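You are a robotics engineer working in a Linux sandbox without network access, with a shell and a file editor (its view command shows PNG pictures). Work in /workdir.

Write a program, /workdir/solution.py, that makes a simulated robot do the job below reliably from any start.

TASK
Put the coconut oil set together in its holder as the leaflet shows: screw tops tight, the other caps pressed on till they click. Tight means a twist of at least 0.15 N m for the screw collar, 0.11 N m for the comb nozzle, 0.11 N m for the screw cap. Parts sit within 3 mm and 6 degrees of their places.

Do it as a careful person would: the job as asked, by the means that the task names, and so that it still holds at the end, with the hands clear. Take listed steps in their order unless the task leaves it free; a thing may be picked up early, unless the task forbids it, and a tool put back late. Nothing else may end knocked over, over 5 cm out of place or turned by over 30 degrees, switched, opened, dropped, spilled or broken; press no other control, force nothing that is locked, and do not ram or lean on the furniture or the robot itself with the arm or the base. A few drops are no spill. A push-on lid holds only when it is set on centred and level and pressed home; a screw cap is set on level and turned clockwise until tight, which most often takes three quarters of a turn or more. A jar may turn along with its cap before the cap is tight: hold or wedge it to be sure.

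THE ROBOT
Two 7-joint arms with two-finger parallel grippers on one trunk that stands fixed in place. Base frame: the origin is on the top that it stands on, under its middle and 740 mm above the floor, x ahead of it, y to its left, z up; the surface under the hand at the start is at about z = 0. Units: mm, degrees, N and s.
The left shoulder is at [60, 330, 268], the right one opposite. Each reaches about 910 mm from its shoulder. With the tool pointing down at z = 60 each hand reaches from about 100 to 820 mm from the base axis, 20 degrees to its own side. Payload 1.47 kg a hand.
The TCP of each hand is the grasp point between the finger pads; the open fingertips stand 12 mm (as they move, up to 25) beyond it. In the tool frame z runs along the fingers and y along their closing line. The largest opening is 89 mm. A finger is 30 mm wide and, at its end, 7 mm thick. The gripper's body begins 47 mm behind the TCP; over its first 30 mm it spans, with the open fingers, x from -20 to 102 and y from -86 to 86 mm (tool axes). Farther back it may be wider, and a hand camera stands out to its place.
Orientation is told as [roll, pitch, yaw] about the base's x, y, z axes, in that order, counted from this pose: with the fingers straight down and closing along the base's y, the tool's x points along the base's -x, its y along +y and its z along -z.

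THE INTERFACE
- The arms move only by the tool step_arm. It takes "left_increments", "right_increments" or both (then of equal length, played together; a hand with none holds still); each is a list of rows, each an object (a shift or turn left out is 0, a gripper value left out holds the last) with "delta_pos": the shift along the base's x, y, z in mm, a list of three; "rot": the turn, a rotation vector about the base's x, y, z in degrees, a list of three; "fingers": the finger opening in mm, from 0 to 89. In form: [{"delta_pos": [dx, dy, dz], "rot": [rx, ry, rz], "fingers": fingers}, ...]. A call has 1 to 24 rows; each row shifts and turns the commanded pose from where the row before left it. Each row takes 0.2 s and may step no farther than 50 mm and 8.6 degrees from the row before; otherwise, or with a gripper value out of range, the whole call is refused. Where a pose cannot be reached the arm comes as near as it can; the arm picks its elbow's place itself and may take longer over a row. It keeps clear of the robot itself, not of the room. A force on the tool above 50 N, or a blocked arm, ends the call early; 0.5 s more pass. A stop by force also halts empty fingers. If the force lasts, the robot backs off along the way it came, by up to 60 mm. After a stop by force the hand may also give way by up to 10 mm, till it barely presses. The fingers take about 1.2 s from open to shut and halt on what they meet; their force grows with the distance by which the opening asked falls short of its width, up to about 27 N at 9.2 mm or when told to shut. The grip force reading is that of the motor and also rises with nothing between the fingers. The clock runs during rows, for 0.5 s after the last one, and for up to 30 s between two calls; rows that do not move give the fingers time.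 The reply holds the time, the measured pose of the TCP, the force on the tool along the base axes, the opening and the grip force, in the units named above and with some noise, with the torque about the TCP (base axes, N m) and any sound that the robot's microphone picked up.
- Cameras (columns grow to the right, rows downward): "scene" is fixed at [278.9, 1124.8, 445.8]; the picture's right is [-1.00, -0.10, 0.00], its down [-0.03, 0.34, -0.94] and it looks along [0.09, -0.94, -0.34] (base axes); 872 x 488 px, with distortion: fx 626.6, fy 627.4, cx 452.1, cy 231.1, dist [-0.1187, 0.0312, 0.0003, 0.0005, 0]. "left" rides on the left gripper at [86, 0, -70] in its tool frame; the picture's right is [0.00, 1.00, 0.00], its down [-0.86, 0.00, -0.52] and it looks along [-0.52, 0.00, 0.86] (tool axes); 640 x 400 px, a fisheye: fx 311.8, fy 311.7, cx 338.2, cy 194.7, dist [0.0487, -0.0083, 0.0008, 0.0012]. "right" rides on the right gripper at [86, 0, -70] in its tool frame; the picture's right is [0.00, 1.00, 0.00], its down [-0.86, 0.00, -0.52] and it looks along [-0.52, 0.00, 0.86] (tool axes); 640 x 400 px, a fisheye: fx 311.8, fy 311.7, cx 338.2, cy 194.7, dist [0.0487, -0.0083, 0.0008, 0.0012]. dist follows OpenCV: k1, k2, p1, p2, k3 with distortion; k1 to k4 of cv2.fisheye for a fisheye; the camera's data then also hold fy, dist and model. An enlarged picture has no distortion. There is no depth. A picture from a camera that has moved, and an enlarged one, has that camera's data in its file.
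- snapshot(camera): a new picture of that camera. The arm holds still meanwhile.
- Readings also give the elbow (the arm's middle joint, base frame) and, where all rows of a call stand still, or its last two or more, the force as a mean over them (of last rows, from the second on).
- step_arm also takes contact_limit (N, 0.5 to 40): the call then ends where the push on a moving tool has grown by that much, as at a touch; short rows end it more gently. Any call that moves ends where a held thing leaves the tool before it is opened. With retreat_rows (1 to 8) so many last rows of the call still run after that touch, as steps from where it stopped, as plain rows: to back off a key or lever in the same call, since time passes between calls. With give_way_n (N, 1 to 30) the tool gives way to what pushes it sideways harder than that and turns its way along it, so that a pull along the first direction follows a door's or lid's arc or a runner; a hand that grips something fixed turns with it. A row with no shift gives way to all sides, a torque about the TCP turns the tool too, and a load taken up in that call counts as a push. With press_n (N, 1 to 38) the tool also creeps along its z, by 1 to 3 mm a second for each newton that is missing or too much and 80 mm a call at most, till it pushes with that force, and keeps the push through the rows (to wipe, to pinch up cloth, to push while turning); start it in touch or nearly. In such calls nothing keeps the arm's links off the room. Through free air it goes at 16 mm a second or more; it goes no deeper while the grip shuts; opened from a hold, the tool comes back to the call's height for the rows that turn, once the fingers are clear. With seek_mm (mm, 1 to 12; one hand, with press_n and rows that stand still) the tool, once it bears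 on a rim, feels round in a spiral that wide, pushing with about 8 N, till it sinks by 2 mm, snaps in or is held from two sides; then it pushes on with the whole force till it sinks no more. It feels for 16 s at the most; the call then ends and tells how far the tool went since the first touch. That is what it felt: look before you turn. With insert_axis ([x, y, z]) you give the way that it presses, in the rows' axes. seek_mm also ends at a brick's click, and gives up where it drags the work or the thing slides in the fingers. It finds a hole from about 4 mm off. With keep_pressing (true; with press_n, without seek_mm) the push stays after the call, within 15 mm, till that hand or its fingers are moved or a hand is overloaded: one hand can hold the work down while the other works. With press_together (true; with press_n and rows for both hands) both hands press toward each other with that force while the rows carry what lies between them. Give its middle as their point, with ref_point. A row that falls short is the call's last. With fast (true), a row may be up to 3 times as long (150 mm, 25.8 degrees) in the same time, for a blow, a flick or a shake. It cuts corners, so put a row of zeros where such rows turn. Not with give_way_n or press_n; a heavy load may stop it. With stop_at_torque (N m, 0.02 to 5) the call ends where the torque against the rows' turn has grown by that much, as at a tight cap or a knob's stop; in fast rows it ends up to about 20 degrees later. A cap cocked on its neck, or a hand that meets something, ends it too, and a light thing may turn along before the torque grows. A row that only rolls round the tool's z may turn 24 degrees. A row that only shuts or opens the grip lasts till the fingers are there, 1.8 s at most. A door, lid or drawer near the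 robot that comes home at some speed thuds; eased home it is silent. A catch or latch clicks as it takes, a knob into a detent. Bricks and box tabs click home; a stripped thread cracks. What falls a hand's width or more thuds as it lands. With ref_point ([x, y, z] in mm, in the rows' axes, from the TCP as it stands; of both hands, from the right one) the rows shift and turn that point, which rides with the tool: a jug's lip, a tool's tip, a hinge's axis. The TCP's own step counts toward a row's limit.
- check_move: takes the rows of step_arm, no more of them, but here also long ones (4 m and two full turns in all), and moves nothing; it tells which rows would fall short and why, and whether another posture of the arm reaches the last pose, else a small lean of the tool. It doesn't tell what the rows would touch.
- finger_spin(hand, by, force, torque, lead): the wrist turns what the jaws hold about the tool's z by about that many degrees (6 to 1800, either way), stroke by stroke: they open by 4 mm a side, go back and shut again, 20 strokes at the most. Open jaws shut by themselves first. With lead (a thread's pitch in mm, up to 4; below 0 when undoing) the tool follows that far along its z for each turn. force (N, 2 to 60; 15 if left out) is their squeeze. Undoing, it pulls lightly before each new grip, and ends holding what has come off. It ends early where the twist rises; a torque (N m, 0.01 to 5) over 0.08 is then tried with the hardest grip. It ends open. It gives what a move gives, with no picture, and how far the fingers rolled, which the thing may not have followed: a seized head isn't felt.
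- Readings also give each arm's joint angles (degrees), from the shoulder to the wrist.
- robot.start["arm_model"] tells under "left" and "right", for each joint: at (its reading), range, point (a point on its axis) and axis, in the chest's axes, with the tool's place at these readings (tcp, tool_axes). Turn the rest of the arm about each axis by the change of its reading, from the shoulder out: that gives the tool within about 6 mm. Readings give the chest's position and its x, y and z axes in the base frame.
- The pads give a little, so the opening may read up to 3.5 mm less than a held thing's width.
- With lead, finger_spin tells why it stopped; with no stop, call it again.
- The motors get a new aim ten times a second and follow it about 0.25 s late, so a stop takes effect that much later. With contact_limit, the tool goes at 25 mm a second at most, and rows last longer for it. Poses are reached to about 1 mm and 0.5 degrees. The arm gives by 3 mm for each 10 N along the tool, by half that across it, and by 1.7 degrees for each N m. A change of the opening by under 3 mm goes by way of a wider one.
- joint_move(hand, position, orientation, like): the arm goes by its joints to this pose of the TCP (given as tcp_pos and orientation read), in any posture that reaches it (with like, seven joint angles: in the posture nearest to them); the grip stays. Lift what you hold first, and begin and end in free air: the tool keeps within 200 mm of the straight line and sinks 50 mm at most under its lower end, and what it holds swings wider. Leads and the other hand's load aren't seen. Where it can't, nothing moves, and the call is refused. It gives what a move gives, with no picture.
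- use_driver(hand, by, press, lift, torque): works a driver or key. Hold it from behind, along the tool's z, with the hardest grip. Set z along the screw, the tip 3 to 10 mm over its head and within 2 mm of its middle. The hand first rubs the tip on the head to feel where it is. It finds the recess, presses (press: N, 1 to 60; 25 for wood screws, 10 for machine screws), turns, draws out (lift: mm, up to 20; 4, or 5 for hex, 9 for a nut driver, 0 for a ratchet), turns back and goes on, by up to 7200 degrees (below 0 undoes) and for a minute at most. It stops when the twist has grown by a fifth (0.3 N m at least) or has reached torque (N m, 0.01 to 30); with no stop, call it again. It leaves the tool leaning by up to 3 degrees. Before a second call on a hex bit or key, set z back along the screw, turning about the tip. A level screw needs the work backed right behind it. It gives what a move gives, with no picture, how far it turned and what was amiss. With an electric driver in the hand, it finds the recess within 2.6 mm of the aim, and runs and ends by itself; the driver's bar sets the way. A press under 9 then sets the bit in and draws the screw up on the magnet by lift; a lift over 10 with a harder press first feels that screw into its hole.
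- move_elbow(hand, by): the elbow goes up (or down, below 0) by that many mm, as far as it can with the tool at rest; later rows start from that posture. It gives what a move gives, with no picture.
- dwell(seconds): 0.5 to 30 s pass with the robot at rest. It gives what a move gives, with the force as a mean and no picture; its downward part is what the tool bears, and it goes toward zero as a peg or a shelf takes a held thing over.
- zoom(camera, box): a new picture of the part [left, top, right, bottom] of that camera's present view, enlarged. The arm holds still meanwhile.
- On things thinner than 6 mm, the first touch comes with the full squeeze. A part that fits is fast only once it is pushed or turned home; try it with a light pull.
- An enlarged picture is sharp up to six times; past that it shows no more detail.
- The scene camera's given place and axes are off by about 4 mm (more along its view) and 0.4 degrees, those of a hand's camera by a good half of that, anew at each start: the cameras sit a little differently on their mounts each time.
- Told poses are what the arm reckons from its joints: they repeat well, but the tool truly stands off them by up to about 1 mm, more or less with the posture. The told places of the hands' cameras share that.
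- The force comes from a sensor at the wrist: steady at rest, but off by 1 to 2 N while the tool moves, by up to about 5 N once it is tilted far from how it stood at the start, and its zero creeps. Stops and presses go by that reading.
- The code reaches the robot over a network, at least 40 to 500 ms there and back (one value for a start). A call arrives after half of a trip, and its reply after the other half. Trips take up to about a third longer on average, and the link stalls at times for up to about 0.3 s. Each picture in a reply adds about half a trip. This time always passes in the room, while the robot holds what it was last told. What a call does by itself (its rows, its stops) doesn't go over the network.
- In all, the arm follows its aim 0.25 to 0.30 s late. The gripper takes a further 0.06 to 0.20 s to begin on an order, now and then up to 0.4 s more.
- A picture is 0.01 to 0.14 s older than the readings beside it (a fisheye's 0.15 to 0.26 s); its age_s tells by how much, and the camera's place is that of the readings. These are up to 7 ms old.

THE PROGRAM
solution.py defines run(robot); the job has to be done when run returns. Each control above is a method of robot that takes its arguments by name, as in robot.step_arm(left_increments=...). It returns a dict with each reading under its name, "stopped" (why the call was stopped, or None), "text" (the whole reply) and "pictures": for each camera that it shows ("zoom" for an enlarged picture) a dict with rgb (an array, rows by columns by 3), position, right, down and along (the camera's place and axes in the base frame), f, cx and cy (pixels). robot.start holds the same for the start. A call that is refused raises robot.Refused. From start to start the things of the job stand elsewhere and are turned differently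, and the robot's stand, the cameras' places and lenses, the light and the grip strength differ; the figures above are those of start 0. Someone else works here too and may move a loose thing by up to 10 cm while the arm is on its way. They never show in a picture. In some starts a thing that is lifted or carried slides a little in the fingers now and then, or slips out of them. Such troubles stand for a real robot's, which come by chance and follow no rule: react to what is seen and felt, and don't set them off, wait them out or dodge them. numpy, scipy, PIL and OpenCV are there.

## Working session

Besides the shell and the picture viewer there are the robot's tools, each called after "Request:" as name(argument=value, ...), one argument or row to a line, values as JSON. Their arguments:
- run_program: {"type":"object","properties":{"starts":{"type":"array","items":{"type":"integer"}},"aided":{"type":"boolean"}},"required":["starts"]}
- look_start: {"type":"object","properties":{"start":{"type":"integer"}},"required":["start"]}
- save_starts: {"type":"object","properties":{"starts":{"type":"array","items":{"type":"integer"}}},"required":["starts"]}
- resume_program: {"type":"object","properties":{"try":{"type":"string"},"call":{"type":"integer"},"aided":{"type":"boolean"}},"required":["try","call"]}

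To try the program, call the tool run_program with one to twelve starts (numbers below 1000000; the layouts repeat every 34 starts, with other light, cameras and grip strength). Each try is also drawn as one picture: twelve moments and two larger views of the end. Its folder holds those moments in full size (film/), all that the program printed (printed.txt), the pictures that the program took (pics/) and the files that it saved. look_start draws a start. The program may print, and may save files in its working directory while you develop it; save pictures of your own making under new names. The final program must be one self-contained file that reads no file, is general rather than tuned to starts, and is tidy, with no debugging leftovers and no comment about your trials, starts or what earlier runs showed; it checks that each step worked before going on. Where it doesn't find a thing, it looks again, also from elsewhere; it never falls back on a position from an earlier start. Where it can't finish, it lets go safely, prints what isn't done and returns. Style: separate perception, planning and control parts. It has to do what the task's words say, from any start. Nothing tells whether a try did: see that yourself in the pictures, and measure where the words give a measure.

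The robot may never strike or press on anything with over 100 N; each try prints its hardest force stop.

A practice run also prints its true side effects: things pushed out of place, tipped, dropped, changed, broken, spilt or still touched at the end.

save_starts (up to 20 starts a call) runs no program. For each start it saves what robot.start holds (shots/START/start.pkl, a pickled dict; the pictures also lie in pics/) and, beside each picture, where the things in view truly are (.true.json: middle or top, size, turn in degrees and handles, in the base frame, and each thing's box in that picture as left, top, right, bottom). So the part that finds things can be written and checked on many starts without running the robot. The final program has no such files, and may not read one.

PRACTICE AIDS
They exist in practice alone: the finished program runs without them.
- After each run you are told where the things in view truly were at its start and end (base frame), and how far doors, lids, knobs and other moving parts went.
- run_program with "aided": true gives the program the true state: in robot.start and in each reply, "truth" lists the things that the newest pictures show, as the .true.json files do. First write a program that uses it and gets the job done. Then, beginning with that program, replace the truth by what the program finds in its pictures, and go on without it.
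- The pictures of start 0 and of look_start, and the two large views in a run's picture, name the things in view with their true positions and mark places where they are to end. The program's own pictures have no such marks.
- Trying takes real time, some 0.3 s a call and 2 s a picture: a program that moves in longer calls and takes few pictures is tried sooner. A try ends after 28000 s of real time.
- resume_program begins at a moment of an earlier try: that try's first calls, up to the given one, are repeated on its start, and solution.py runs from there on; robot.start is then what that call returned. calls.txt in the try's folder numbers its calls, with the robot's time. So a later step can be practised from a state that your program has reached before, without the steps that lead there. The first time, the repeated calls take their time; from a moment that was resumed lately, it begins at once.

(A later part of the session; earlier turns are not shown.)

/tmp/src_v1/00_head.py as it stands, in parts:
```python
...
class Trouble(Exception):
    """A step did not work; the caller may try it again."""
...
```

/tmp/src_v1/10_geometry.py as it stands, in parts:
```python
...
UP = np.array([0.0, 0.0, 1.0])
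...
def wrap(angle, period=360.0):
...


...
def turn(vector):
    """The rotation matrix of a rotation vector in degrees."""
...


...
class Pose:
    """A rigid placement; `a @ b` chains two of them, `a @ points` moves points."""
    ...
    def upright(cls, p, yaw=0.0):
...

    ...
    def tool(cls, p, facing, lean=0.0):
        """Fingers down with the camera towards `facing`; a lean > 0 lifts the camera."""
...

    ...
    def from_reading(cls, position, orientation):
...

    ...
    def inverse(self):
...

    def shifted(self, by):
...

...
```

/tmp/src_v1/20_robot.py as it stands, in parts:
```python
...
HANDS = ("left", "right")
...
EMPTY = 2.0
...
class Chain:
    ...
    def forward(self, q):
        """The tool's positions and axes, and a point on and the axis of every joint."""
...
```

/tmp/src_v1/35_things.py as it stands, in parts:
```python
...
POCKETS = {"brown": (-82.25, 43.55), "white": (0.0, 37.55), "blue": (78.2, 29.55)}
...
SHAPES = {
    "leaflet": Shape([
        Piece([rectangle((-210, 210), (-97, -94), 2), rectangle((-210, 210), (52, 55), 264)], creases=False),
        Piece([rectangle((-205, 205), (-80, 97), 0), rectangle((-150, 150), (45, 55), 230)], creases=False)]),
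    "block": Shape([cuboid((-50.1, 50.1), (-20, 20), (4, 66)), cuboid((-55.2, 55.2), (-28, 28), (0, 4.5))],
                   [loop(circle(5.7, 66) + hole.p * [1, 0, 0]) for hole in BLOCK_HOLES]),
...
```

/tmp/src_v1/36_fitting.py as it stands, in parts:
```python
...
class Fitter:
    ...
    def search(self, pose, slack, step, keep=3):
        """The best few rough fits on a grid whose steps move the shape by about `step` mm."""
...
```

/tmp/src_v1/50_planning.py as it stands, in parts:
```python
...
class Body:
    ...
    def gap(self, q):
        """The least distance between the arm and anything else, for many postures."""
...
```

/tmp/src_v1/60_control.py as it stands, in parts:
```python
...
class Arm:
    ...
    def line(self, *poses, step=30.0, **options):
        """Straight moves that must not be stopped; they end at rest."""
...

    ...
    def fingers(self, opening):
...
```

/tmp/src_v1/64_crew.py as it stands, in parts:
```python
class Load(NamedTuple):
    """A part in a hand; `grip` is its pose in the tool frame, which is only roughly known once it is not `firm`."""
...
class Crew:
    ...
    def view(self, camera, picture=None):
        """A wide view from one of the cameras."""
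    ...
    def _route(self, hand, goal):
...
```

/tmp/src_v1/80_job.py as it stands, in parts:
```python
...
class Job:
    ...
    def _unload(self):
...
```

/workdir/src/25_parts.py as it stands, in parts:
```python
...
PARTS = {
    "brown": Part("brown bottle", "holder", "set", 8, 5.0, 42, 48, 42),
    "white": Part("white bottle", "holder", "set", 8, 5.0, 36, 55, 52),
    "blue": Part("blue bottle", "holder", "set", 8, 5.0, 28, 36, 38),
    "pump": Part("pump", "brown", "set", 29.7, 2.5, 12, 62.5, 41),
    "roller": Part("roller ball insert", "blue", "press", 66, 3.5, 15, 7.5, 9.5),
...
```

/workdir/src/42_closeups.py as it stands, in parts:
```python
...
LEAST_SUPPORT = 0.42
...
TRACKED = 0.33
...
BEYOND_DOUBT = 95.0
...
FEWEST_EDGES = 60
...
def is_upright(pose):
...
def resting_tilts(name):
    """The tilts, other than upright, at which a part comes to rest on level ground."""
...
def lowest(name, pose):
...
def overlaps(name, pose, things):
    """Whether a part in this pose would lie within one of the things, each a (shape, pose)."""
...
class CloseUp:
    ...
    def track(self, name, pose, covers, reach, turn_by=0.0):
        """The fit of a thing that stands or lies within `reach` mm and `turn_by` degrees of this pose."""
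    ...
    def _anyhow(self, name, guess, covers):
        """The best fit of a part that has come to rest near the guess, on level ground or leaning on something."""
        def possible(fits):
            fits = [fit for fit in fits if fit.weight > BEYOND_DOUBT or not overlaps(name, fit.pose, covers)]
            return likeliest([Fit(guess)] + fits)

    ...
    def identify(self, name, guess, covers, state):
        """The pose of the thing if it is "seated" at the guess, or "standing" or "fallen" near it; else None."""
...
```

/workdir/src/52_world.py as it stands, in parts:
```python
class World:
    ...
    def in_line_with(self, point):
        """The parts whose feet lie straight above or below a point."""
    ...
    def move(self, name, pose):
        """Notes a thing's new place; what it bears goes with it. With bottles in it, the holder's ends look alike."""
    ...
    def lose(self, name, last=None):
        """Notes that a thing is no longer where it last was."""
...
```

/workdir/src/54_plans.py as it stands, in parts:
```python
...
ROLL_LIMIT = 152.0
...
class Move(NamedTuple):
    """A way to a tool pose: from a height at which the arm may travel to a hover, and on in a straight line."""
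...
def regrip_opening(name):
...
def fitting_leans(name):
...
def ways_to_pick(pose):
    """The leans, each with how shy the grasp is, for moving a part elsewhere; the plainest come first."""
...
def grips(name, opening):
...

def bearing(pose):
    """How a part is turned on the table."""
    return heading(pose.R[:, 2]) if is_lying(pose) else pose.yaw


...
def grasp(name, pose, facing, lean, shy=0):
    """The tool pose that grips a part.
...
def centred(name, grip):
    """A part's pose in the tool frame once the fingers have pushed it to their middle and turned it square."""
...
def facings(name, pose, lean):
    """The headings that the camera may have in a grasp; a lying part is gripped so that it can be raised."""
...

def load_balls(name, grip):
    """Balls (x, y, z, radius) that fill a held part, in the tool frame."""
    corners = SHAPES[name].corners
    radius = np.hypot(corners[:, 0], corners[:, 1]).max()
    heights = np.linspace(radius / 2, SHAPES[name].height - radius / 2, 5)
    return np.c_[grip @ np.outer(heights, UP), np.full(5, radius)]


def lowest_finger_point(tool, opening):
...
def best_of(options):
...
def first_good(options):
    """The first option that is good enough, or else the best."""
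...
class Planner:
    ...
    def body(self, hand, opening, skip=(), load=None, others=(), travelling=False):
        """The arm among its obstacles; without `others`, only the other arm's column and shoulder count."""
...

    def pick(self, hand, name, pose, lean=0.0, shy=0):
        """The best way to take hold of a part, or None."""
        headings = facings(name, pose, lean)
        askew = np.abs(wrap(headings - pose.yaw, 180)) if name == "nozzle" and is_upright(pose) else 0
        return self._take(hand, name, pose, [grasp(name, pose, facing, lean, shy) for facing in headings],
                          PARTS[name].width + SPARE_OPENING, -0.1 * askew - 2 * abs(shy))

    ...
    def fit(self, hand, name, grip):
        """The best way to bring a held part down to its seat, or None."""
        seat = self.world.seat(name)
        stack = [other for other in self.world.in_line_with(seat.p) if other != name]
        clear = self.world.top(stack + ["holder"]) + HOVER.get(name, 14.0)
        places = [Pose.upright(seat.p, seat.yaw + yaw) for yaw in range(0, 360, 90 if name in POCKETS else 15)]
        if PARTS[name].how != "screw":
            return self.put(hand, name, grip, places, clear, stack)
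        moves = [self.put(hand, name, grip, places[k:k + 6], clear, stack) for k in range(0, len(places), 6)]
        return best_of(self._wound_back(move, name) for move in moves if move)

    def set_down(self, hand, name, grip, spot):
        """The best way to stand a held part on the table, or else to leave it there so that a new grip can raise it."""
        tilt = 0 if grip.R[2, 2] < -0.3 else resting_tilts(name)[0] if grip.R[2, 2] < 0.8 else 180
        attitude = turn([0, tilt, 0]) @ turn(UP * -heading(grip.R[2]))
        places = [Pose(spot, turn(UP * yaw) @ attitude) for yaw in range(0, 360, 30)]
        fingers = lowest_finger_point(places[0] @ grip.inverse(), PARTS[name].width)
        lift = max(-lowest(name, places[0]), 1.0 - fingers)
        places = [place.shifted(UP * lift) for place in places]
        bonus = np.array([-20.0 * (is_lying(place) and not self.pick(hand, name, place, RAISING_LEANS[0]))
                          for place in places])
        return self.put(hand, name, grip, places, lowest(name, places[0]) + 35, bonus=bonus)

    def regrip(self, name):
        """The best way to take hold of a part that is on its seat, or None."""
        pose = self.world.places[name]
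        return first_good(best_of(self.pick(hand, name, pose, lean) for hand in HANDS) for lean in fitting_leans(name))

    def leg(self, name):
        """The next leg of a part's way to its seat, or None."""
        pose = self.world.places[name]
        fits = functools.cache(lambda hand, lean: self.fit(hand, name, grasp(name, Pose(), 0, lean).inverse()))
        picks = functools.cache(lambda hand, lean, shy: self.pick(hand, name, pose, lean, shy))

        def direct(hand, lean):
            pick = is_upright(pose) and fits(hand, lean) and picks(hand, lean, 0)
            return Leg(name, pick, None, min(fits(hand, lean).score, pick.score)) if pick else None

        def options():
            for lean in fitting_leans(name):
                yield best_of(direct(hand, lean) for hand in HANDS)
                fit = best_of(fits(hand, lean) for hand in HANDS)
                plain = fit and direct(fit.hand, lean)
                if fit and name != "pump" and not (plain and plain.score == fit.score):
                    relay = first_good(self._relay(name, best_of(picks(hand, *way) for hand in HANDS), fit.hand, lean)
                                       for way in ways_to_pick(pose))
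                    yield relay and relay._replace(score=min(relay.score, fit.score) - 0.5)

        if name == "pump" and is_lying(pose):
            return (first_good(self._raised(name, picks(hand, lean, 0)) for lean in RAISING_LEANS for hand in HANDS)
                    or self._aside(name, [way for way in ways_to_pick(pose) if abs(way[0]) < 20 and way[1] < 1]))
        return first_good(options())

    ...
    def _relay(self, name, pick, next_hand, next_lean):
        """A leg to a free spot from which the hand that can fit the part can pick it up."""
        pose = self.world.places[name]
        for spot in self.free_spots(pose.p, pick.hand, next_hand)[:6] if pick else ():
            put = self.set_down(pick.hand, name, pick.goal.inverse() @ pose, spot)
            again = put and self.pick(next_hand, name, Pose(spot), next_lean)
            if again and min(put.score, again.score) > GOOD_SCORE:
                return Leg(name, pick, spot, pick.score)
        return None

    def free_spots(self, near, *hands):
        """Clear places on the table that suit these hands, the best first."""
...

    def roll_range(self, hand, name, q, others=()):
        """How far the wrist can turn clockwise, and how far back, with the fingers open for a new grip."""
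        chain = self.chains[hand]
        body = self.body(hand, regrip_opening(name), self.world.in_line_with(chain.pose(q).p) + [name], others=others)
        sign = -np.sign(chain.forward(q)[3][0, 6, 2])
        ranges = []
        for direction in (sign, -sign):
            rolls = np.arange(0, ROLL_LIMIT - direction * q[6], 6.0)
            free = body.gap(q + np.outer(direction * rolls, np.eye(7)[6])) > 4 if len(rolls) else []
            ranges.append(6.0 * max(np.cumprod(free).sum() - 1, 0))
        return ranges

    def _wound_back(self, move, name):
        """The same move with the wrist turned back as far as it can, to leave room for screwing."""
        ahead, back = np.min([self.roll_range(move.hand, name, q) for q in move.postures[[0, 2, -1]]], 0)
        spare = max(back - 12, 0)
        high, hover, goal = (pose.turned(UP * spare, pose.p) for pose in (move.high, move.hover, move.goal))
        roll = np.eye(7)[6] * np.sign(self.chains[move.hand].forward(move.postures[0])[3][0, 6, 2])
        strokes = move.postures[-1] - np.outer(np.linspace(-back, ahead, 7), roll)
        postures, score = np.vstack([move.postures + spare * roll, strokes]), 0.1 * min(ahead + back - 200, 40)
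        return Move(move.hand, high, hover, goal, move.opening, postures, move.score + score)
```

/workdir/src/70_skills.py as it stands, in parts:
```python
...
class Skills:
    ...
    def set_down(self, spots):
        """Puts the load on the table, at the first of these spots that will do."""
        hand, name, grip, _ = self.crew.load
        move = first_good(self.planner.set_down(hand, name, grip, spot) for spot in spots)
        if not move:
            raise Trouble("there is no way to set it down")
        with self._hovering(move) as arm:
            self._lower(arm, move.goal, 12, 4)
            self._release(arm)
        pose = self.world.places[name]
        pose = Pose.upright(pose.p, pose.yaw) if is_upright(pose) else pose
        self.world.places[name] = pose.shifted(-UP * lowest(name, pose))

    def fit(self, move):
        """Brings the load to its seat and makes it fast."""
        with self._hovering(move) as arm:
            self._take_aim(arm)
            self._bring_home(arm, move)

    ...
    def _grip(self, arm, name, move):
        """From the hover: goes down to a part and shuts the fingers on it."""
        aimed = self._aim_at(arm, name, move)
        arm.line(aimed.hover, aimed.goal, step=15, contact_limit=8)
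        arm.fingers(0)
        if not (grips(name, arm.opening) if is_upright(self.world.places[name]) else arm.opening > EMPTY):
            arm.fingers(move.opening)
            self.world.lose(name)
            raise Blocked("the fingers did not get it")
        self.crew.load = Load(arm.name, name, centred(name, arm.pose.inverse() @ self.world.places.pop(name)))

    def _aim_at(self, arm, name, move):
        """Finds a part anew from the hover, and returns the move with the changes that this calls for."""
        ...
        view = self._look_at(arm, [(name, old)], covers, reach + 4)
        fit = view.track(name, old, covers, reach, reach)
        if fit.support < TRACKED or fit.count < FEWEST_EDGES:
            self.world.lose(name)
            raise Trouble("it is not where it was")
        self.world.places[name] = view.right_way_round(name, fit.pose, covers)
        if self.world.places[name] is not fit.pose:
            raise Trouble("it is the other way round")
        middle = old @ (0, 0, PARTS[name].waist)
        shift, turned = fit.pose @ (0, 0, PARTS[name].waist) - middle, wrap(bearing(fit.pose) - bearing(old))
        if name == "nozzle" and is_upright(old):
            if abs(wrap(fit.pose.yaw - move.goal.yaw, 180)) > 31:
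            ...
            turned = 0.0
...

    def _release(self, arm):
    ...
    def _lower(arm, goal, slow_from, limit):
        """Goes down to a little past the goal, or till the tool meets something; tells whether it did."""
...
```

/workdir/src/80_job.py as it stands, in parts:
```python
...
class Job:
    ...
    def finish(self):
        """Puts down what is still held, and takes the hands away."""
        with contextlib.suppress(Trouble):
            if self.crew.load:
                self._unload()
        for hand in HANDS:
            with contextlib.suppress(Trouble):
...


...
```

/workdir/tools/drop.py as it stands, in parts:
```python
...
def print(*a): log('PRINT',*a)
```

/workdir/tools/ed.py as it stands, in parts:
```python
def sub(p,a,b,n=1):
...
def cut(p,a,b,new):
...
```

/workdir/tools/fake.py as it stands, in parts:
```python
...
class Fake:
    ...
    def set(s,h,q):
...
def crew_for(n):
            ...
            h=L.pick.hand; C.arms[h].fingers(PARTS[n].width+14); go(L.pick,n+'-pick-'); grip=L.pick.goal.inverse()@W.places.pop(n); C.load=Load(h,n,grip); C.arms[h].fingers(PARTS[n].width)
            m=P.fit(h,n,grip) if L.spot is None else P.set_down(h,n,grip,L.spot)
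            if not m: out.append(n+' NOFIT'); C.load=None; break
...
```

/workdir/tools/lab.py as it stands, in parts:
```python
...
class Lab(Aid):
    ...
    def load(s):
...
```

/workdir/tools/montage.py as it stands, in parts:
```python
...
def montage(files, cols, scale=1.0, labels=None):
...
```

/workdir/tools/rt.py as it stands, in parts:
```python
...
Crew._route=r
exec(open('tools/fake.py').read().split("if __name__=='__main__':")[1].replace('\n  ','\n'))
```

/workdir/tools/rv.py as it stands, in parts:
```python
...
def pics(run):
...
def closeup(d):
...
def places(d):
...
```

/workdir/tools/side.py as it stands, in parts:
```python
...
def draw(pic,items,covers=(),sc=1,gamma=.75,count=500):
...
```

```bash
cd /workdir && awk '/ pic[0-9]+$/{p=$NF; n=$1} /bears .* True/{print n,p,$0} /_aim_at<_grip sup/{ if(n>185) print "      ",n,p,$0} /fingers<_grip/{if($1>185) print "      ",$0}' runs/039_start59/log.txt | awk '$1>185' | cut -c1-170
```

```text
244 pic100    bears cap identify<_examine<search True sup 0.69/197 col 0.38 tilt 73 at[ 119.9 -184.4   43.2] true[1335.9  148.6  782.2]
       250 pic101    fit cap track<_aim_at<_grip sup 0.43/213 d[ 6.4 -0.9  0. ] r[-0. -0.  1.] true[  19.3 1343.1  782.2]
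       252 464s step_ l fingers<_grip<take p[ 119.  -178.4   58.9] o[ 0.2  0.2 97.2] F[-1.9 -1.4  0.5] Mz -0.13 w 32.5
260 pic105    bears cap identify<_examine<search True sup 0.56/300 col 0.38 tilt 90 at[358.9 -73.9  11.7] true[1574.9  259.1  750.7]
       264 pic106    fit cap track<_aim_at<_grip sup 0.32/300 d[-15.1  -1.5   0. ] r[0.  0.  0.4] true[ 1064.  -1177.4   750.7]
283 pic119    bears cap identify<_examine<search True sup 0.78/181 col 0.44 tilt 90 at[117.3   5.1  43.7] true[1332.3  337.1  783.7]
       288 pic120    fit cap track<_aim_at<_grip sup 0.66/150 d[ 5.9 -5.2  0. ] r[-0.  0. -0.] true[  812.6 -1117.8   783.7]
       290 532s step_ r fingers<_grip<take p[146.6  22.1  63. ] o[   0.2  -30.  -111.8] F[ 1.8 -0.9  0.3] Mz 0.15 w 44.1
       304 pic121    fit cap track<_aim_at<_grip sup 0.35/300 d[-1.8  5.8  0. ] r[ -0.   -0.  -13.8] true[  691.4 -1516.4   751.7]
       306 568s step_ r fingers<_grip<take p[ 421.4 -511.    27.8] o[   0.1   55.1 -133.7] F[ 0.5 -1.4  0.3] Mz 0.11 w 0.0
       307 570s step_ r fingers<_grip<take p[ 421.4 -511.    27.8] o[   0.1   55.1 -133.7] F[ 0.6 -1.4  0.2] Mz 0.13 w 36.8
312 pic125    bears cap identify<_examine<search True sup 0.45/300 col 0.21 tilt 0 at[365.  -71.9   0. ] true[1580.   260.1  740. ]
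       316 pic126    fit cap track<_aim_at<_grip sup 0.17/300 d[-0.9 -2.5  0. ] r[0. 0. 0.] true[-1581.8  -257.    740. ]
321 pic130    bears cap identify<_examine<search True sup 0.52/300 col 0.45 tilt 62 at[374.  -71.5  10.3] true[1589.   260.5  750.3]
       325 pic131    fit cap track<_aim_at<_grip sup 0.34/300 d[-7.6 -3.2  0. ] r[0.  0.  2.5] true[-1577.8   353.3   750.3]
423 pic208    bears cap identify<_examine<search True sup 0.50/300 col 0.53 tilt 0 at[ 472.1 -491.1    0. ] true[1687.1 -159.1  740. ]
       451 pic209    fit cap track<_aim_at<_grip sup 0.11/300 d[-6.  -4.7  0. ] r[0. 0. 0.] true[1300.4 1074.6  740. ]
531 pic279    bears cap identify<_examine<search True sup 0.64/300 col 0.23 tilt 90 at[351.7 -67.4  11.7] true[1566.7  264.6  751.7]
       536 pic280    fit cap track<_aim_at<_grip sup 0.31/269 d[-18.5 -14.8   0. ] r[-0.   0.   0.6] true[-1186.5 -1092.1   751.7]
547 pic289    bears cap identify<_examine<search True sup 0.67/300 col 0.25 tilt 90 at[376.3 -83.9  11.7] true[1591.3  248.1  751.7]
       552 pic290    fit cap track<_aim_at<_grip sup 0.42/295 d[ 0.7 15.3  0. ] r[-0.  -0.   0.6] true[1197.  1093.5  751.7]
       554 1079s step_ l fingers<_grip<take p[357.7 -54.   27.6] o[  0.   54.9 147.3] F[-0.9 -0.2  0.3] Mz 0.05 w 0.0
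       555 1081s step_ l fingers<_grip<take p[357.6 -54.1  27.5] o[  0.   54.9 147.3] F[-0.3 -0.2  0.2] Mz 0.06 w 36.8
595 pic324    bears cap identify<_examine<search True sup 0.61/300 col 0.25 tilt 90 at[421.2 -60.7  11.7] true[1636.2  271.3  751.7]
       602 pic325    fit cap track<_aim_at<_grip sup 0.36/300 d[13.8 -4.1  0. ] r[ 0.   0.  -2.2] true[-1611.7  -333.8   751.7]
       604 1204s step_ r fingers<_grip<take p[368.9 -65.6  31. ] o[  0.1 -30.   -3.9] F[-0.5 -0.3  0.7] Mz 0.03 w 16.1
```

```bash
cd /workdir && cat > /tmp/g59.py <<'E'
import sys; sys.path.insert(0,'/workdir/tools')
from rv import *
D=pics('039_start59')
ims=[];labs=[]
for k,kk in ((100,101),(101,101),(119,120),(120,120)):
    d=D[k]; v=closeup(d); P=places(D[kk])
    ims.append(draw(v.picture,[(SHAPES['cap'],P['cap'])],v.hand,count=150)); labs.append(str(k))
cv2.imwrite('/workdir/view/a.png',montage(ims,4,.55,labs))
E
rm -f view/a.png; python3 /tmp/g59.py; sed -n 1,200p src/36_fitting.py
```

```text
# ======================================================================================
# Perception: fitting a shape to the edges in pictures
# ======================================================================================

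class Fit:
    """A pose found in pictures, and the share of the shape's edges that they bear out."""

    def __init__(self, pose, support=0.0, count=0):
        self.pose, self.support, self.count = pose, support, count

    @property
    def weight(self):
        """How many edges speak for the pose, less a little for those that do not."""
        return (self.support - 0.2) * self.count


class Fitter:
    """Fits one shape; `views` pairs each picture with the (shape, pose) of what may cover it.

    A change of pose has six numbers: a shift in mm and a turn in degrees about the shape's middle,
    both in `axes`. `slack` tells how large each of them may be; 0 fixes it.
    """

    def __init__(self, shape, views, axes=np.eye(3)):
        self.shape, self.views, self.axes = shape, views, axes

    def changed(self, pose, change):
        return pose.turned(self.axes @ change[3:], pose @ self.shape.middle).shifted(self.axes @ change[:3])

    def edges(self, pose, count):
        """For each view: the picture, the points on the edges, their pixels and the normals there."""
        for picture, covers in self.views:
            points, along = self.shape.outline(pose, picture, covers, count)
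            if len(points):
                pixels = picture.project(pose @ points)
                tangent = unit(picture.project(pose @ (points + 0.1 * along)) - pixels)
                yield picture, pose @ points, pixels, tangent[:, ::-1] * [1, -1]

    def search(self, pose, slack, step, keep=3):
        """The best few rough fits on a grid whose steps move the shape by about `step` mm."""
        middle = pose @ self.shape.middle
        arm = np.linalg.norm(self.shape.corners - self.shape.middle, axis=1).mean()
        steps = np.r_[[step] * 3, [np.degrees(step / arm)] * 3]
        grid = np.stack(np.meshgrid(*[np.arange(-n, n + 1) * s for n, s in zip(np.round(slack / steps), steps)],
                                    indexing="ij"), -1)
        changes = grid.reshape(-1, 6)
        rotations = turn(changes[:, 3:] @ self.axes.T).astype(np.float32)
        centres = (middle + changes[:, :3] @ self.axes.T).astype(np.float32)
        score, count = np.zeros(len(changes)), 0
        for picture, points, _, normals in self.edges(pose, 130):
            blur = step * picture.focus[0] / np.linalg.norm(middle - picture.pose.p)
            moved = (points - middle).astype(np.float32) @ rotations.transpose(0, 2, 1) + centres[:, None]
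            score += picture.edginess(picture.project(moved), normals, blur).sum(1)
            count += len(points)
        score = score.reshape(grid.shape[:-1])
        peaks = np.flatnonzero(score == ndimage.maximum_filter(score, 3))
        peaks = peaks[np.argsort(-score.ravel()[peaks])][:keep]
        return [Fit(self.changed(pose, changes[i]), score.ravel()[i] / max(count, 1), count) for i in peaks]

    def refine(self, pose, slack, reach, prior=None):
        """Draws the shape onto the edges that lie within about `reach` mm."""
        free, prior = np.asarray(slack) > 0, prior or pose
        weights = 1 / np.asarray(slack, float)[free]
        support = count = 0
        for share in (1, 1, 0.6, 0.4, 0.25, 0.15, 0.1):
            middle = pose @ self.shape.middle
            spent = np.r_[(middle - prior @ self.shape.middle) @ self.axes, turn_vector(pose.R @ prior.R.T) @ self.axes]
            rows, misses, support, count = [np.diag(weights)], [-spent[free] * weights], 0, 0
            for picture, points, pixels, normals in self.edges(pose, 300):
                scale = picture.focus[0] / np.linalg.norm(middle - picture.pose.p)
                width = max(share * reach * scale, 1.2)
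                offsets, strength = picture.edges_near(pixels, normals, width)
                pull = np.stack([((picture.project(points + 0.05 * axis) - pixels) * normals).sum(1) / 0.05
                                 for axis in self.axes.T], 1)
                J = np.c_[pull, np.radians(np.cross((points - middle) @ self.axes, pull))][:, free]
                trust = np.sqrt(strength) / (1 + (offsets / width) ** 2) / (2 * width)
                rows.append(J * trust[:, None])
                misses.append(offsets * trust)
                support += (strength * np.exp(-(offsets / max(0.2 * scale, 1.2)) ** 2 / 2)).sum()
                count += len(points)
            change = np.zeros(6)
            change[free] = np.linalg.lstsq(np.vstack(rows), np.concatenate(misses), rcond=None)[0]
            pose = self.changed(pose, change)
        return Fit(pose, support / max(count, 1), count)

    def find(self, pose, span, step, slack=None, keep=3):
        """Searches within `span` of the pose, refines what it finds and keeps what explains the most edges."""
        span = np.array(span, float)
        slack = span if slack is None else np.array(slack, float)
        fits = [self.refine(rough.pose, slack, 1.2 * step, pose) for rough in self.search(pose, span, step, keep)]
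        return max(fits, key=lambda fit: fit.weight)
```

View /workdir/view/a.png

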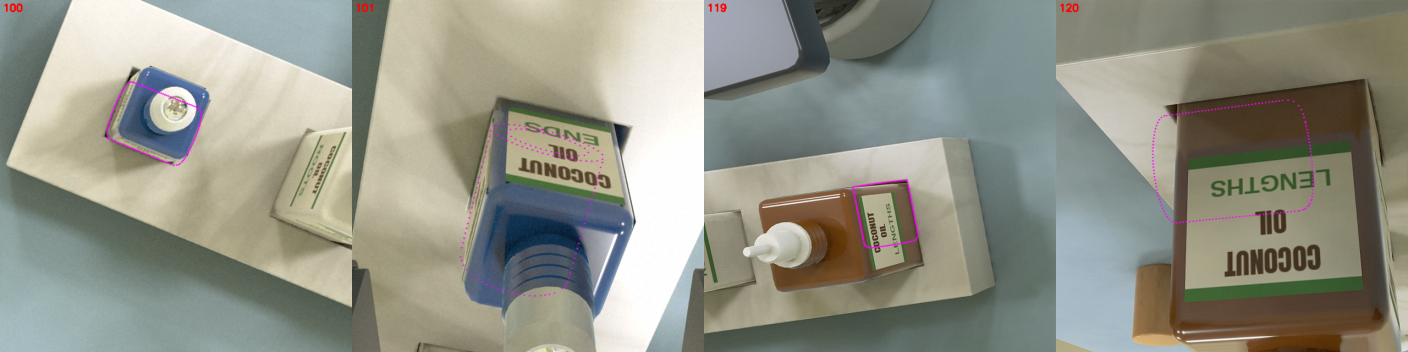

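```bash
cd /workdir && tail -32 runs/039_start59/log.txt | cut -c1-170 | uniq -c | tail -14; cat > /tmp/r59.py <<'E'
import sys; sys.path.insert(0,'/workdir/tools')
from rv import *
from fake import crew_for
import time
np.set_printoptions(precision=0,suppress=True,linewidth=250)
D=pics('039_start59')
R,C=crew_for(25); W,P=C.world,C.planner
d=D[49]
for n,p in d['P'].items(): W.places[n]=Pose(*p)
for h in HANDS: C.link.state=R.set(h,d['state'][h+'_joint angles']); print(h,C.arms[h].q,C.arms[h].pose.p)
pose=W.places['cap']; print(pose.p)
for lean,shy in ways_to_pick(pose):
    m=P.pick('right','cap',pose,lean,shy)
    if m: print(lean,shy,round(m.score,1),m.goal.p,round(m.goal.yaw),m.high.p,m.postures[-1], P.body('right',37,['cap']).gap(m.postures))
m=P.pick('right','cap',pose,60,0)
C.link.state=R.set('right',m.postures[0]); C.load=Load('right','cap',m.goal.inverse()@W.places.pop('cap')); C.arms['right'].fingers(23)
spots=P.free_spots(m.goal.p,'right','left')[:3]+P.free_spots(m.goal.p,'right')[:2]
for s in spots:
    put=P.set_down('right','cap',C.load.grip,s); t=time.time()
    r=C._route('right',put.postures[0]); print(s,put.postures[0],C.arms['right'].q,time.time()-t)
    for q in r or []: print('   ',q,P.chains['right'].pose(q).p)
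E
python3 /tmp/r59.py
```

```text
      1    TRUTH moved blue [408. -64.  14.] -> [422. -65.  14.] [0.0, 28.0] -167.0
      1    TRUTH moved roller [379. -92.  14.] -> [382. -66.  14.] [6.0, 22.0] 93.0
      1    TRUTH moved leaflet [ 532. -102.  133.] -> [ 551. -109.  133.] [0.0, 265.0] -99.0
      1 604 1204s step_ r fingers<_grip<take p[368.9 -65.6  31. ] o[  0.1 -30.   -3.9] F[-0.5 -0.3  0.7] Mz 0.03 w 16.1
      1    TRUTH moved blue [422. -65.  14.] -> [404. -65. 135.] [120.0, 149.0] 17.0
      1    TRUTH moved roller [382. -66.  14.] -> [363. -66. 135.] [127.0, 143.0] 94.0
      1 605 1206s step_ r _hovering<__exit__<take p[350.8 -65.  151.9] o[  0.1 -29.7  -4. ] F[-0.2 -0.8 -0.6] Mz 0.05 w 15.7 HEARD pop
      4 PRINT screw cap: there is no way to set it down
      1 PRINT Giving up: the screw cap does not get home
      1    TRUTH moved blue [404. -65. 135.] -> [ 386. -146.  334.] [302.0, 366.0] -145.0
      1    TRUTH moved roller [363. -66. 135.] -> [ 414. -126.  357.] [345.0, 369.0] -138.0
      1 606 1209s joint r _hop<joints<_reach p[ 414.9 -125.1  377.6] o[   0.1    0.1 -150.1] F[ 0.  -0.6 -0.8] Mz -0.01 w 15.0 dq 1
      1 PRINT Not done: screw cap, screw collar, comb nozzle, tip cap, pump button, pump hood
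      1 END calls 606 pics 325 cpu 573 real 2043 MB 279
left [ 29. -12.   1. 106.   0.  87.  -0.] [414. 125. 378.]
right [-28.  26. -60. 148.  15.  82. 160.] [  46. -455.   57.]
[  46. -406.    0.]
45 0 -17.5 [  44. -413.   36.] 75 [  37. -441.  158.] [ -35.  -17.  -75.  167.  -16.   66. -164.] [14. 17. 34. 20.  4.]
-45 0 3.8 [  44. -413.   36.] -105 [  37. -441.  158.] [-104.   -6.    0.  167.    1.   63.    1.] [34. 34. 34. 20.  4.]
60 0 -14.9 [  46. -421.   33.] 90 [ -11. -513.  155.] [-30.  26. -56. 154.  17.  75. 159.] [60. 60. 43. 25.  5.]
70 0 -16.1 [  51. -424.   31.] 105 [  61. -462.  153.] [-25.  39. -48. 147.  17.  81. 154.] [47. 47. 15.  8.  1.]
45 1 -13.1 [  43. -418.   41.] 75 [  36. -442.  163.] [ -37.  -18.  -73.  166.  -16.   67. -164.] [16. 17. 35. 23. 10.]
-45 1 8.2 [  43. -418.   41.] -105 [  36. -442.  163.] [-104.   -6.    0.  166.    1.   65.    1.] [35. 35. 35. 23. 10.]
60 1 -11.9 [  46. -424.   38.] 90 [ -11. -511.  160.] [-29.  25. -57. 154.  16.  76. 160.] [60. 60. 44. 28. 10.]
70 1 -13.7 [  46. -427.   36.] 90 [  46. -461.  158.] [-37.  38. -48. 145.  19.  84. 155.] [50. 50. 18. 12.  6.]
[320.  -4.   0.] [-52.  57.  85. 152.   0.  -4. -75.] [-30.  18. -71. 134.  -0.  99. 160.] 5.812499284744263
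[272.  -4.   0.] [ -68.   43.   96.  152.   30.   37. -115.] [-30.  18. -71. 134.  -0.  99. 160.] 5.6390650272369385
[272. -52.   0.] [ -82.   38.  100.  154.   31.   46. -120.] [-30.  18. -71. 134.  -0.  99. 160.] 5.027477741241455
[ 416. -532.    0.] [-149.   60.   76.  155.  -61.   -3.  -26.] [-30.  18. -71. 134.  -0.  99. 160.] 1.8496694564819336
    [-57. -27. -31. 146. -38.  89. 150.] [ -58. -571.  202.]
    [-89. -42.  26. 166. -52.  60.  89.] [   9. -631.  230.]
    [-140.  -39.   60.  156.  -60.  -49.   68.] [ 322. -713.  264.]
    [-133.   26.   85.  161.  -60.  -29.    0.] [ 471. -469.  196.]
    [-149.   60.   76.  155.  -61.   -3.  -26.] [ 402. -612.  155.]
[ 464. -436.    0.] [-66.   7.  28. 172. -37. -57.  -2.] [-30.  18. -71. 134.  -0.  99. 160.] 0.4733095169067383
    [-25. -17. -26. 145. -58.  91. 138.] [  69. -661.  230.]
    [-58. -39.   8. 165. -86. -36.  68.] [ 416. -447.  288.]
    [-66.   7.  28. 172. -37. -57.  -2.] [ 450. -436.  155.]
```

```bash
cd /workdir && cat > /tmp/r59b.py <<'E'
import sys; sys.path.insert(0,'/workdir/tools')
from rv import *
from fake import crew_for
import time
np.set_printoptions(precision=1,suppress=True,linewidth=250)
D=pics('039_start59')
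R,C=crew_for(25); W,P=C.world,C.planner
d=D[325]
W.places={n:Pose(*p) for n,p in d['P'].items()}
for h in HANDS: C.link.state=R.set(h,d['state'][h+'_joint angles']); print(h,C.arms[h].q,C.arms[h].pose.p)
pose=W.places['cap']; print(pose.p,pose.tilt,bearing(pose))
T=Pose.from_reading([368.9,-65.6,31],[0.1,-30,-3.9]); print(T.lean,T.yaw)
pose=pose.shifted([-13.8,4,0])
grip=centred('cap',T.inverse()@pose); W.places.pop('cap'); print(grip.p,grip.R)
for s in P.free_spots(T.p,'right')[:6]:
    m=P.set_down('right','cap',grip,s); print(s,m and m.score)
for lean,shy in ways_to_pick(pose):
    for f in facings('cap',pose,lean):
        g=grasp('cap',pose,f,lean,shy).inverse()@pose
        ms=[P.set_down('right','cap',g,s) for s in P.free_spots(T.p,'right')[:2]]
        print(lean,shy,round(g.R[2,2],2),[m and round(m.score) for m in ms])
E
python3 /tmp/r59b.py
```

```text
left [ 29.8 -12.7   0.1 105.7   0.   86.9  -0.1] [414.8 126.  378.3]
right [ 38.5   0.8   4.3 151.6 -76.3  21.2 -63.9] [365.1 -71.5  62.5]
[421.2 -60.7  11.7] 89.99999999999999 -136.9458899444431
-30.00000000000001 176.10000000000002
[-23.1  15.3  35.6] [[ 0.5 -0.6  0.6]
 [-0.  -0.7 -0.7]
 [ 0.9  0.4 -0.3]]
[ 464. -436.    0.] None
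[ 464. -484.    0.] None
[ 416. -532.    0.] None
[ 464. -532.    0.] None
[ 416. -484.    0.] None
[ 416. -436.    0.] None
55 0 -0.82 [25, 25]
62 0 -0.88 [25, 25]
48 0 -0.74 [7, 7]
-42 0 -0.67 [21, 21]
-32 0 -0.53 [23, 23]
0 0 -0.0 [24, 24]
0 0 -0.0 [24, 24]
-15 0 -0.26 [24, 24]
15 0 -0.26 [24, 24]
-30 0 -0.5 [15, 15]
30 0 -0.5 [None, None]
0 1 -0.0 [24, 24]
0 1 -0.0 [24, 24]
-15 1 -0.26 [24, 24]
15 1 -0.26 [24, 24]
-30 1 -0.5 [20, 20]
30 1 -0.5 [None, None]
0 -1 -0.0 [24, 24]
0 -1 -0.0 [24, 24]
-15 -1 -0.26 [24, 24]
15 -1 -0.26 [24, 24]
-30 -1 -0.5 [15, 15]
30 -1 -0.5 [None, None]
```

```bash
cd /workdir && python3 - <<'E'
import glob,re,numpy as np
rows=[]
for f in sorted(glob.glob('runs/03[0-9]_start*/log.txt')):
    tilt={}
    for l in open(f):
        m=re.search(r'bears (\w+) identify.* True sup .* tilt (\d+)',l)
        if m: tilt[m[1]]=int(m[2])
        m=re.search(r'fit (\w+) track<_aim_at<_grip sup ([\d.]+)/(\d+) d\[(.*?)\].*true\[(.*?)\]',l)
        if m:
            e=np.array(m[5].split(),float); d=np.array(m[4].split(),float)
            rows.append((f.split('/')[1],m[1],tilt.get(m[1],0),float(m[2]),int(m[3]),np.linalg.norm(d),np.linalg.norm(e[:2])))
        m=re.search(r'fingers<_release<set_down',l)
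up=[r for r in rows if r[2]<20 and r[6]<3]; print('upright true',len(up),np.percentile([r[3] for r in up],[0,1,5,25,50]))
print([r[:5] for r in up if r[3]<.45])
ly=[r for r in rows if r[2]>=20 and r[6]<60 and r[6]>3]
print(sorted((r[3],r[4],r[1],r[2],round(r[5])) for r in ly)[:30],len(ly))
E
```

```text
upright true 556 [0.39   0.5355 0.61   0.72   0.79  ]
[('036_start43', 'brown', 0, 0.39, 271), ('036_start45', 'brown', 0, 0.42, 263)]
[(0.01, 195, 'roller', 90, 7), (0.11, 199, 'pump', 50, 6), (0.13, 183, 'white', 84, 10), (0.18, 300, 'cap', 90, 18), (0.21, 222, 'pump', 82, 17), (0.21, 256, 'pump', 57, 14), (0.24, 144, 'white', 82, 8), (0.25, 252, 'nozzle', 100, 18), (0.26, 196, 'brown', 90, 10), (0.26, 231, 'brown', 90, 19), (0.26, 273, 'brown', 90, 5), (0.31, 255, 'cap', 61, 4), (0.32, 225, 'nozzle', 102, 0), (0.35, 192, 'white', 87, 2), (0.36, 256, 'brown', 90, 7), (0.38, 300, 'cap', 97, 7), (0.39, 253, 'brown', 90, 1), (0.4, 230, 'nozzle', 100, 1), (0.46, 300, 'cap', 89, 1), (0.46, 300, 'cap', 90, 0), (0.48, 251, 'nozzle', 98, 1), (0.48, 271, 'collar', 180, 2), (0.5, 219, 'nozzle', 98, 1), (0.51, 213, 'nozzle', 100, 0), (0.51, 272, 'brown', 90, 1), (0.52, 230, 'nozzle', 100, 1), (0.52, 251, 'nozzle', 100, 12), (0.52, 280, 'brown', 90, 1), (0.52, 300, 'cap', 90, 3), (0.53, 253, 'nozzle', 98, 1)] 145
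```

```bash
cd /workdir && cp -r src /tmp/src_v2 && python3 - <<'E'
import sys; sys.path.insert(0,'/workdir/tools')
from ed import *
p='src/54_plans.py'
sub(p,'''    def pick(self, hand, name, pose, lean=0.0, shy=0):
        """The best way to take hold of a part, or None."""
        headings = facings(name, pose, lean)
''','''    def pick(self, hand, name, pose, lean=0.0, shy=0, facing=None):
        """The best way to take hold of a part, or None."""
        headings = facings(name, pose, lean) if facing is None else np.array([facing])
''')
sub(p,'''        return best_of(self._wound_back(move, name) for move in moves if move)
''','''        return best_of(self._with_strokes(move, name, wind_back=True) for move in moves if move)
''')
cut(p,'''    def set_down(self, hand, name, grip, spot):''','''        attitude = turn([0, tilt, 0])''','''    def set_down(self, hand, name, grip, spot):
        """The best way to stand a held part on the table, or else to leave it there so that a new grip can raise it."""
        along = grip.R[2, 2]
        tilts = [0] * int(along < -0.3) + [180] * int(along > 0.8) + [resting_tilts(name)[0]] * int(-0.7 < along <= 0.8)
        return next(filter(None, (self._put_on_table(hand, name, grip, spot, tilt) for tilt in tilts)), None)

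    def _put_on_table(self, hand, name, grip, spot, tilt):
''')
cut(p,'''    def regrip(self, name):''','''    def leg(self, name):''','''    def regrip(self, name):
        """The best way to take hold of a part that is on its seat, or None."""
        pose = self.world.places[name]
        if PARTS[name].how == "screw":
            moves = (self.pick(hand, name, pose, facing=facing) for hand in HANDS for facing in facings(name, pose, 0))
            return best_of(self._with_strokes(move, name, wind_back=False) for move in moves if move)
        return first_good(best_of(self.pick(hand, name, pose, lean) for hand in HANDS) for lean in fitting_leans(name))

''')
s=open(p).read(); i=s.index('    def roll_range(')
open(p,'w').write(s[:i]+'''    def roll_range(self, hand, name, q, others=()):
        """How far the wrist can turn clockwise with shut fingers, and back with open ones; either way they end open."""
        chain = self.chains[hand]
        skip = self.world.in_line_with(chain.pose(q).p) + [name]
        shut, opened = (self.body(hand, w, skip, others=others) for w in (PARTS[name].width, regrip_opening(name)))
        sign = -np.sign(chain.forward(q)[3][0, 6, 2])
        ranges = []
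        for direction, body in ((sign, shut), (-sign, opened)):
            rolls = np.arange(0, max(ROLL_LIMIT - direction * q[6], 1), 6.0)
            postures = q + np.outer(direction * rolls, np.eye(7)[6])
            ends = np.logical_and.accumulate(body.gap(postures) > 4) & (opened.gap(postures) > 4)
            ranges.append(rolls[ends].max(initial=0))
        return ranges

    def _with_strokes(self, move, name, wind_back):
        """The same move, rated by its room for screwing; to make more, the wrist may first be wound back."""
        ahead, back = np.min([self.roll_range(move.hand, name, q) for q in move.postures[[0, 2, -1]]], 0)
        back *= wind_back
        spare = max(back - 12, 0)
        high, hover, goal = (pose.turned(UP * spare, pose.p) for pose in (move.high, move.hover, move.goal))
        roll = np.eye(7)[6] * np.sign(self.chains[move.hand].forward(move.postures[0])[3][0, 6, 2])
        strokes = move.postures[-1] - np.outer(np.linspace(-back, ahead, 7), roll)
        postures, score = np.vstack([move.postures + spare * roll, strokes]), 0.1 * min(ahead + back - 200, 40)
        return Move(move.hand, high, hover, goal, move.opening, postures, move.score + score)
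''')
sub(p,'''def bearing(pose):''','''def is_caught(name, pose, tool, opening):
    """Whether fingers that have shut to this opening are likely to hold a part that was in this pose."""
    if is_upright(pose):
        return grips(name, opening)
    return EMPTY < opening < np.ptp((tool.inverse() @ pose @ SHAPES[name].skin)[:, 1]) + 3


def bearing(pose):''')
p='src/70_skills.py'
sub(p,'''        if not (grips(name, arm.opening) if is_upright(self.world.places[name]) else arm.opening > EMPTY):''',
'''        if not is_caught(name, self.world.places[name], arm.pose, arm.opening):''')
sub(p,'''        fit = view.track(name, old, covers, reach, reach)
        if fit.support < TRACKED or fit.count < FEWEST_EDGES:
''','''        fit = view.track(name, old, covers, reach, reach)
        middle = old @ (0, 0, PARTS[name].waist)
        shift, turned = fit.pose @ (0, 0, PARTS[name].waist) - middle, wrap(bearing(fit.pose) - bearing(old))
        if fit.support < (TRACKED if np.linalg.norm(shift) < 4 else LEAST_SUPPORT + 0.03) or fit.count < FEWEST_EDGES:
''')
sub(p,'''            raise Trouble("it is the other way round")
        middle = old @ (0, 0, PARTS[name].waist)
        shift, turned = fit.pose @ (0, 0, PARTS[name].waist) - middle, wrap(bearing(fit.pose) - bearing(old))
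''','''            raise Trouble("it is the other way round")
''')
sub(p,'''    def fit(self, move):''','''    def let_go(self):
        """Without a better way to be rid of the load: lowers it where it is, and lets go if it comes to rest."""
        hand, name, grip, _ = self.crew.load
        arm = self.crew.arms[hand]
        high = arm.aim
        drop = min(lowest(name, high @ grip) + 6, lowest_finger_point(high, arm.opening) + 2)
        if self._lower(arm, high.shifted(-UP * drop), 40, 4):
            self._release(arm)
            self.world.lose(name)
        arm.line(high)

    def fit(self, move):''')
p='src/42_closeups.py'
sub(p,'''        def possible(fits):
            fits = [fit for fit in fits if fit.weight > BEYOND_DOUBT or not overlaps(name, fit.pose, covers)]
''','''        bottles = [cover for cover in covers if any(cover[0] is SHAPES[bottle] for bottle in POCKETS)]

        def possible(fits):
            fits = [fit for fit in fits if not overlaps(name, fit.pose, bottles if fit.weight > BEYOND_DOUBT else covers)]
''')
p='src/80_job.py'
sub(p,'''        with contextlib.suppress(Trouble):
            if self.crew.load:
                self._unload()
''','''        for way in (self._unload, self._unload, self.skills.let_go):
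            with contextlib.suppress(Trouble):
                if self.crew.load:
                    way()
''')
E
python3 tools/build.py; awk 'length>120{print FILENAME": "FNR}' src/*.py; sed -n '/def _put_on_table/,/def regrip/p' src/54_plans.py; cat tools/both.sh; cat src/10_geometry.py | sed -n 1,70p
```

```text
2777 lines
src/42_closeups.py: 218
    def _put_on_table(self, hand, name, grip, spot, tilt):
        attitude = turn([0, tilt, 0]) @ turn(UP * -heading(grip.R[2]))
        places = [Pose(spot, turn(UP * yaw) @ attitude) for yaw in range(0, 360, 30)]
        fingers = lowest_finger_point(places[0] @ grip.inverse(), PARTS[name].width)
        lift = max(-lowest(name, places[0]), 1.0 - fingers)
        places = [place.shifted(UP * lift) for place in places]
        bonus = np.array([-20.0 * (is_lying(place) and not self.pick(hand, name, place, RAISING_LEANS[0]))
                          for place in places])
        return self.put(hand, name, grip, places, lowest(name, places[0]) + 35, bonus=bonus)

    def regrip(self, name):
#!/bin/bash
# runs a tool on all layouts in two processes
export OMP_NUM_THREADS=1 OPENBLAS_NUM_THREADS=1
cd /workdir
python3 "$@" 0 1 2 3 5 6 7 8 9 10 11 12 13 14 15 16 > /tmp/f1.txt 2>&1 &
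python3 "$@" 17 18 19 20 21 22 23 24 25 26 27 28 29 30 31 32 33 > /tmp/f2.txt 2>&1
wait; cat /tmp/f1.txt /tmp/f2.txt


# ======================================================================================
# Geometry
# ======================================================================================

UP = np.array([0.0, 0.0, 1.0])
FINGERS_DOWN = np.diag([-1.0, 1.0, -1.0])


def unit(v):
    v = np.asarray(v, float)
    return v / (np.linalg.norm(v, axis=-1, keepdims=True) + 1e-12)


def wrap(angle, period=360.0):
    return (angle + period / 2) % period - period / 2


def heading(v):
    return np.degrees(np.arctan2(v[..., 1], v[..., 0]))


def level(angle):
    """The horizontal unit vector with this heading."""
    return np.array([np.cos(np.radians(angle)), np.sin(np.radians(angle)), 0.0])


COMPASS = np.array([level(a) for a in range(0, 360, 30)])


def turn(vector):
    """The rotation matrix of a rotation vector in degrees."""
    return Rotation.from_rotvec(vector, degrees=True).as_matrix()


def turn_vector(matrix):
    return Rotation.from_matrix(matrix).as_rotvec(degrees=True)


class Pose:
    """A rigid placement; `a @ b` chains two of them, `a @ points` moves points."""

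    def __init__(self, p=(0, 0, 0), R=None):
        self.p = np.array(p, float)
        self.R = np.eye(3) if R is None else np.array(R, float)

    @classmethod
    def upright(cls, p, yaw=0.0):
        return cls(p, turn(UP * yaw))

    @classmethod
    def tool(cls, p, facing, lean=0.0):
        """Fingers down with the camera towards `facing`; a lean > 0 lifts the camera."""
        return cls(p, turn(UP * (facing + 180)) @ turn([0, lean, 0]) @ FINGERS_DOWN)

    @classmethod
    def from_reading(cls, position, orientation):
        return cls(position, Rotation.from_euler("xyz", orientation, degrees=True).as_matrix() @ FINGERS_DOWN)

    def reading(self):
        return self.p.tolist(), Rotation.from_matrix(self.R @ FINGERS_DOWN).as_euler("xyz", degrees=True).tolist()

    def __matmul__(self, other):
        if isinstance(other, Pose):
            return Pose(self.R @ other.p + self.p, self.R @ other.R)
        return np.asarray(other, float) @ self.R.T + self.p

    def inverse(self):
        return Pose(-self.R.T @ self.p, self.R.T)
```

```bash
cd /workdir && python3 - <<'E'
import sys; sys.path.insert(0,'/workdir/tools')
from ed import *
p='src/54_plans.py'
cut(p,'''    def set_down(self, hand, name, grip, spot):''','''        attitude = turn([0, tilt, 0])''','''    def set_down(self, hand, name, grip, spots):
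        """The best way to leave a held part on the table, at the first of these spots that will do, or None."""
        moves = (first_good(self._put_on_table(hand, name, grip, spot, tilt) for spot in spots)
                 for tilt in leaving_tilts(name, grip))
        return next(filter(None, moves), None)

    def _put_on_table(self, hand, name, grip, spot, tilt):
''')
sub(p,'''def load_balls(name, grip):''','''def leaving_tilts(name, grip):
    """The tilts at which a held part can be left on the table: upright if the grip allows it, else to be raised anew."""
    along, lying = grip.R[2, 2], resting_tilts(name)[0]
    return (0,) if along < -0.7 else (0, lying) if along < -0.3 else (lying,) if along < 0.8 else (180,)


def load_balls(name, grip):''')
sub(p,'''            put = self.set_down(pick.hand, name, pick.goal.inverse() @ pose, spot)
''','''            grip = pick.goal.inverse() @ pose
            put = self._put_on_table(pick.hand, name, grip, spot, leaving_tilts(name, grip)[0])
''')
sub('src/70_skills.py','''first_good(self.planner.set_down(hand, name, grip, spot) for spot in spots)''','''self.planner.set_down(hand, name, grip, spots)''')
sub('src/42_closeups.py','''            fits = [fit for fit in fits if not overlaps(name, fit.pose, bottles if fit.weight > BEYOND_DOUBT else covers)]
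''','''            fits = [fit for fit in fits
                    if not overlaps(name, fit.pose, bottles if fit.weight > BEYOND_DOUBT else covers)]
''')
sub('tools/fake.py','P.set_down(h,n,grip,L.spot)','P.set_down(h,n,grip,[L.spot])')
E
python3 tools/build.py; awk 'length>120{print FILENAME": "FNR}' src/*.py; grep -n "set_down" tools/*.py | cut -c1-140; cat > /tmp/r83b.py <<'E'
import sys; sys.path.insert(0,'/workdir/tools')
from rv import *
from fake import crew_for
import time
np.set_printoptions(precision=0,suppress=True,linewidth=250)
D=pics('039_start83')
R,C=crew_for(15); W,P=C.world,C.planner
d=D[63]
W.places={n:Pose(*p) for n,p in d['P'].items()}
for yaw in range(0,180,20):
    W.places['nozzle']=Pose.upright(W.places['nozzle'].p,yaw); t=time.time()
    m=P.regrip('nozzle'); print(yaw,m and (m.hand,round(m.goal.yaw),m.postures[-7:,6],round(m.score,1)),round(time.time()-t,1))
d=D[55]; W.places={n:Pose(*p) for n,p in d['P'].items()}; t=time.time()
m=P.regrip('cap'); print(m and (m.hand,round(m.goal.yaw),m.postures[-7:,6],round(m.score,1)),round(time.time()-t,1))
g=grasp('cap',Pose(),0,0).inverse(); W.places.pop('cap'); m=P.fit('right','cap',g); print(m and (m.hand,round(m.goal.yaw),m.postures[:,6],round(m.score,1)))
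E
python3 /tmp/r83b.py
```

```text
2785 lines
src/54_plans.py: 142
tools/fake.py:36:            m=P.fit(h,n,grip) if L.spot is None else P.set_down(h,n,grip,[L.spot])
tools/lying.py:28:            grip=L.pick.goal.inverse()@W.places[L.name]; m=first_good(P.set_down(L.pick.hand,L.name,grip,sp) for sp in [L.
0 ('right', 13, array([ 75.,  87.,  99., 111., 123., 135., 147.]), np.float64(-3.4)) 2.0
20 ('right', 7, array([ 81.,  92., 103., 114., 125., 136., 147.]), np.float64(-6.4)) 2.3
40 ('right', 14, array([ 82.,  93., 104., 115., 126., 137., 148.]), np.float64(-5.4)) 2.5
60 ('right', 34, array([ 54.,  70.,  86., 102., 118., 134., 150.]), np.float64(-19.3)) 2.3
80 ('right', 106, array([-18.,  10.,  38.,  66.,  94., 122., 150.]), np.float64(-12.2)) 2.5
100 ('right', 100, array([-22.,   6.,  34.,  62.,  90., 118., 146.]), np.float64(-6.4)) 1.8
120 ('right', 107, array([-19.,   9.,  37.,  65.,  93., 121., 149.]), np.float64(-12.5)) 1.6
140 ('right', -66, array([144., 145., 146., 147., 148., 149., 150.]), np.float64(-14.0)) 1.0
160 ('right', 6, array([ 82.,  93., 104., 115., 126., 137., 148.]), np.float64(-8.0)) 1.0
('right', -15, array([116., 122., 128., 134., 140., 146., 152.]), np.float64(-25.1)) 3.3
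('right', -10, array([107., 108., 109., 110., 111.,  99., 107., 115., 123., 131., 139., 147.]), np.float64(-25.5))
```

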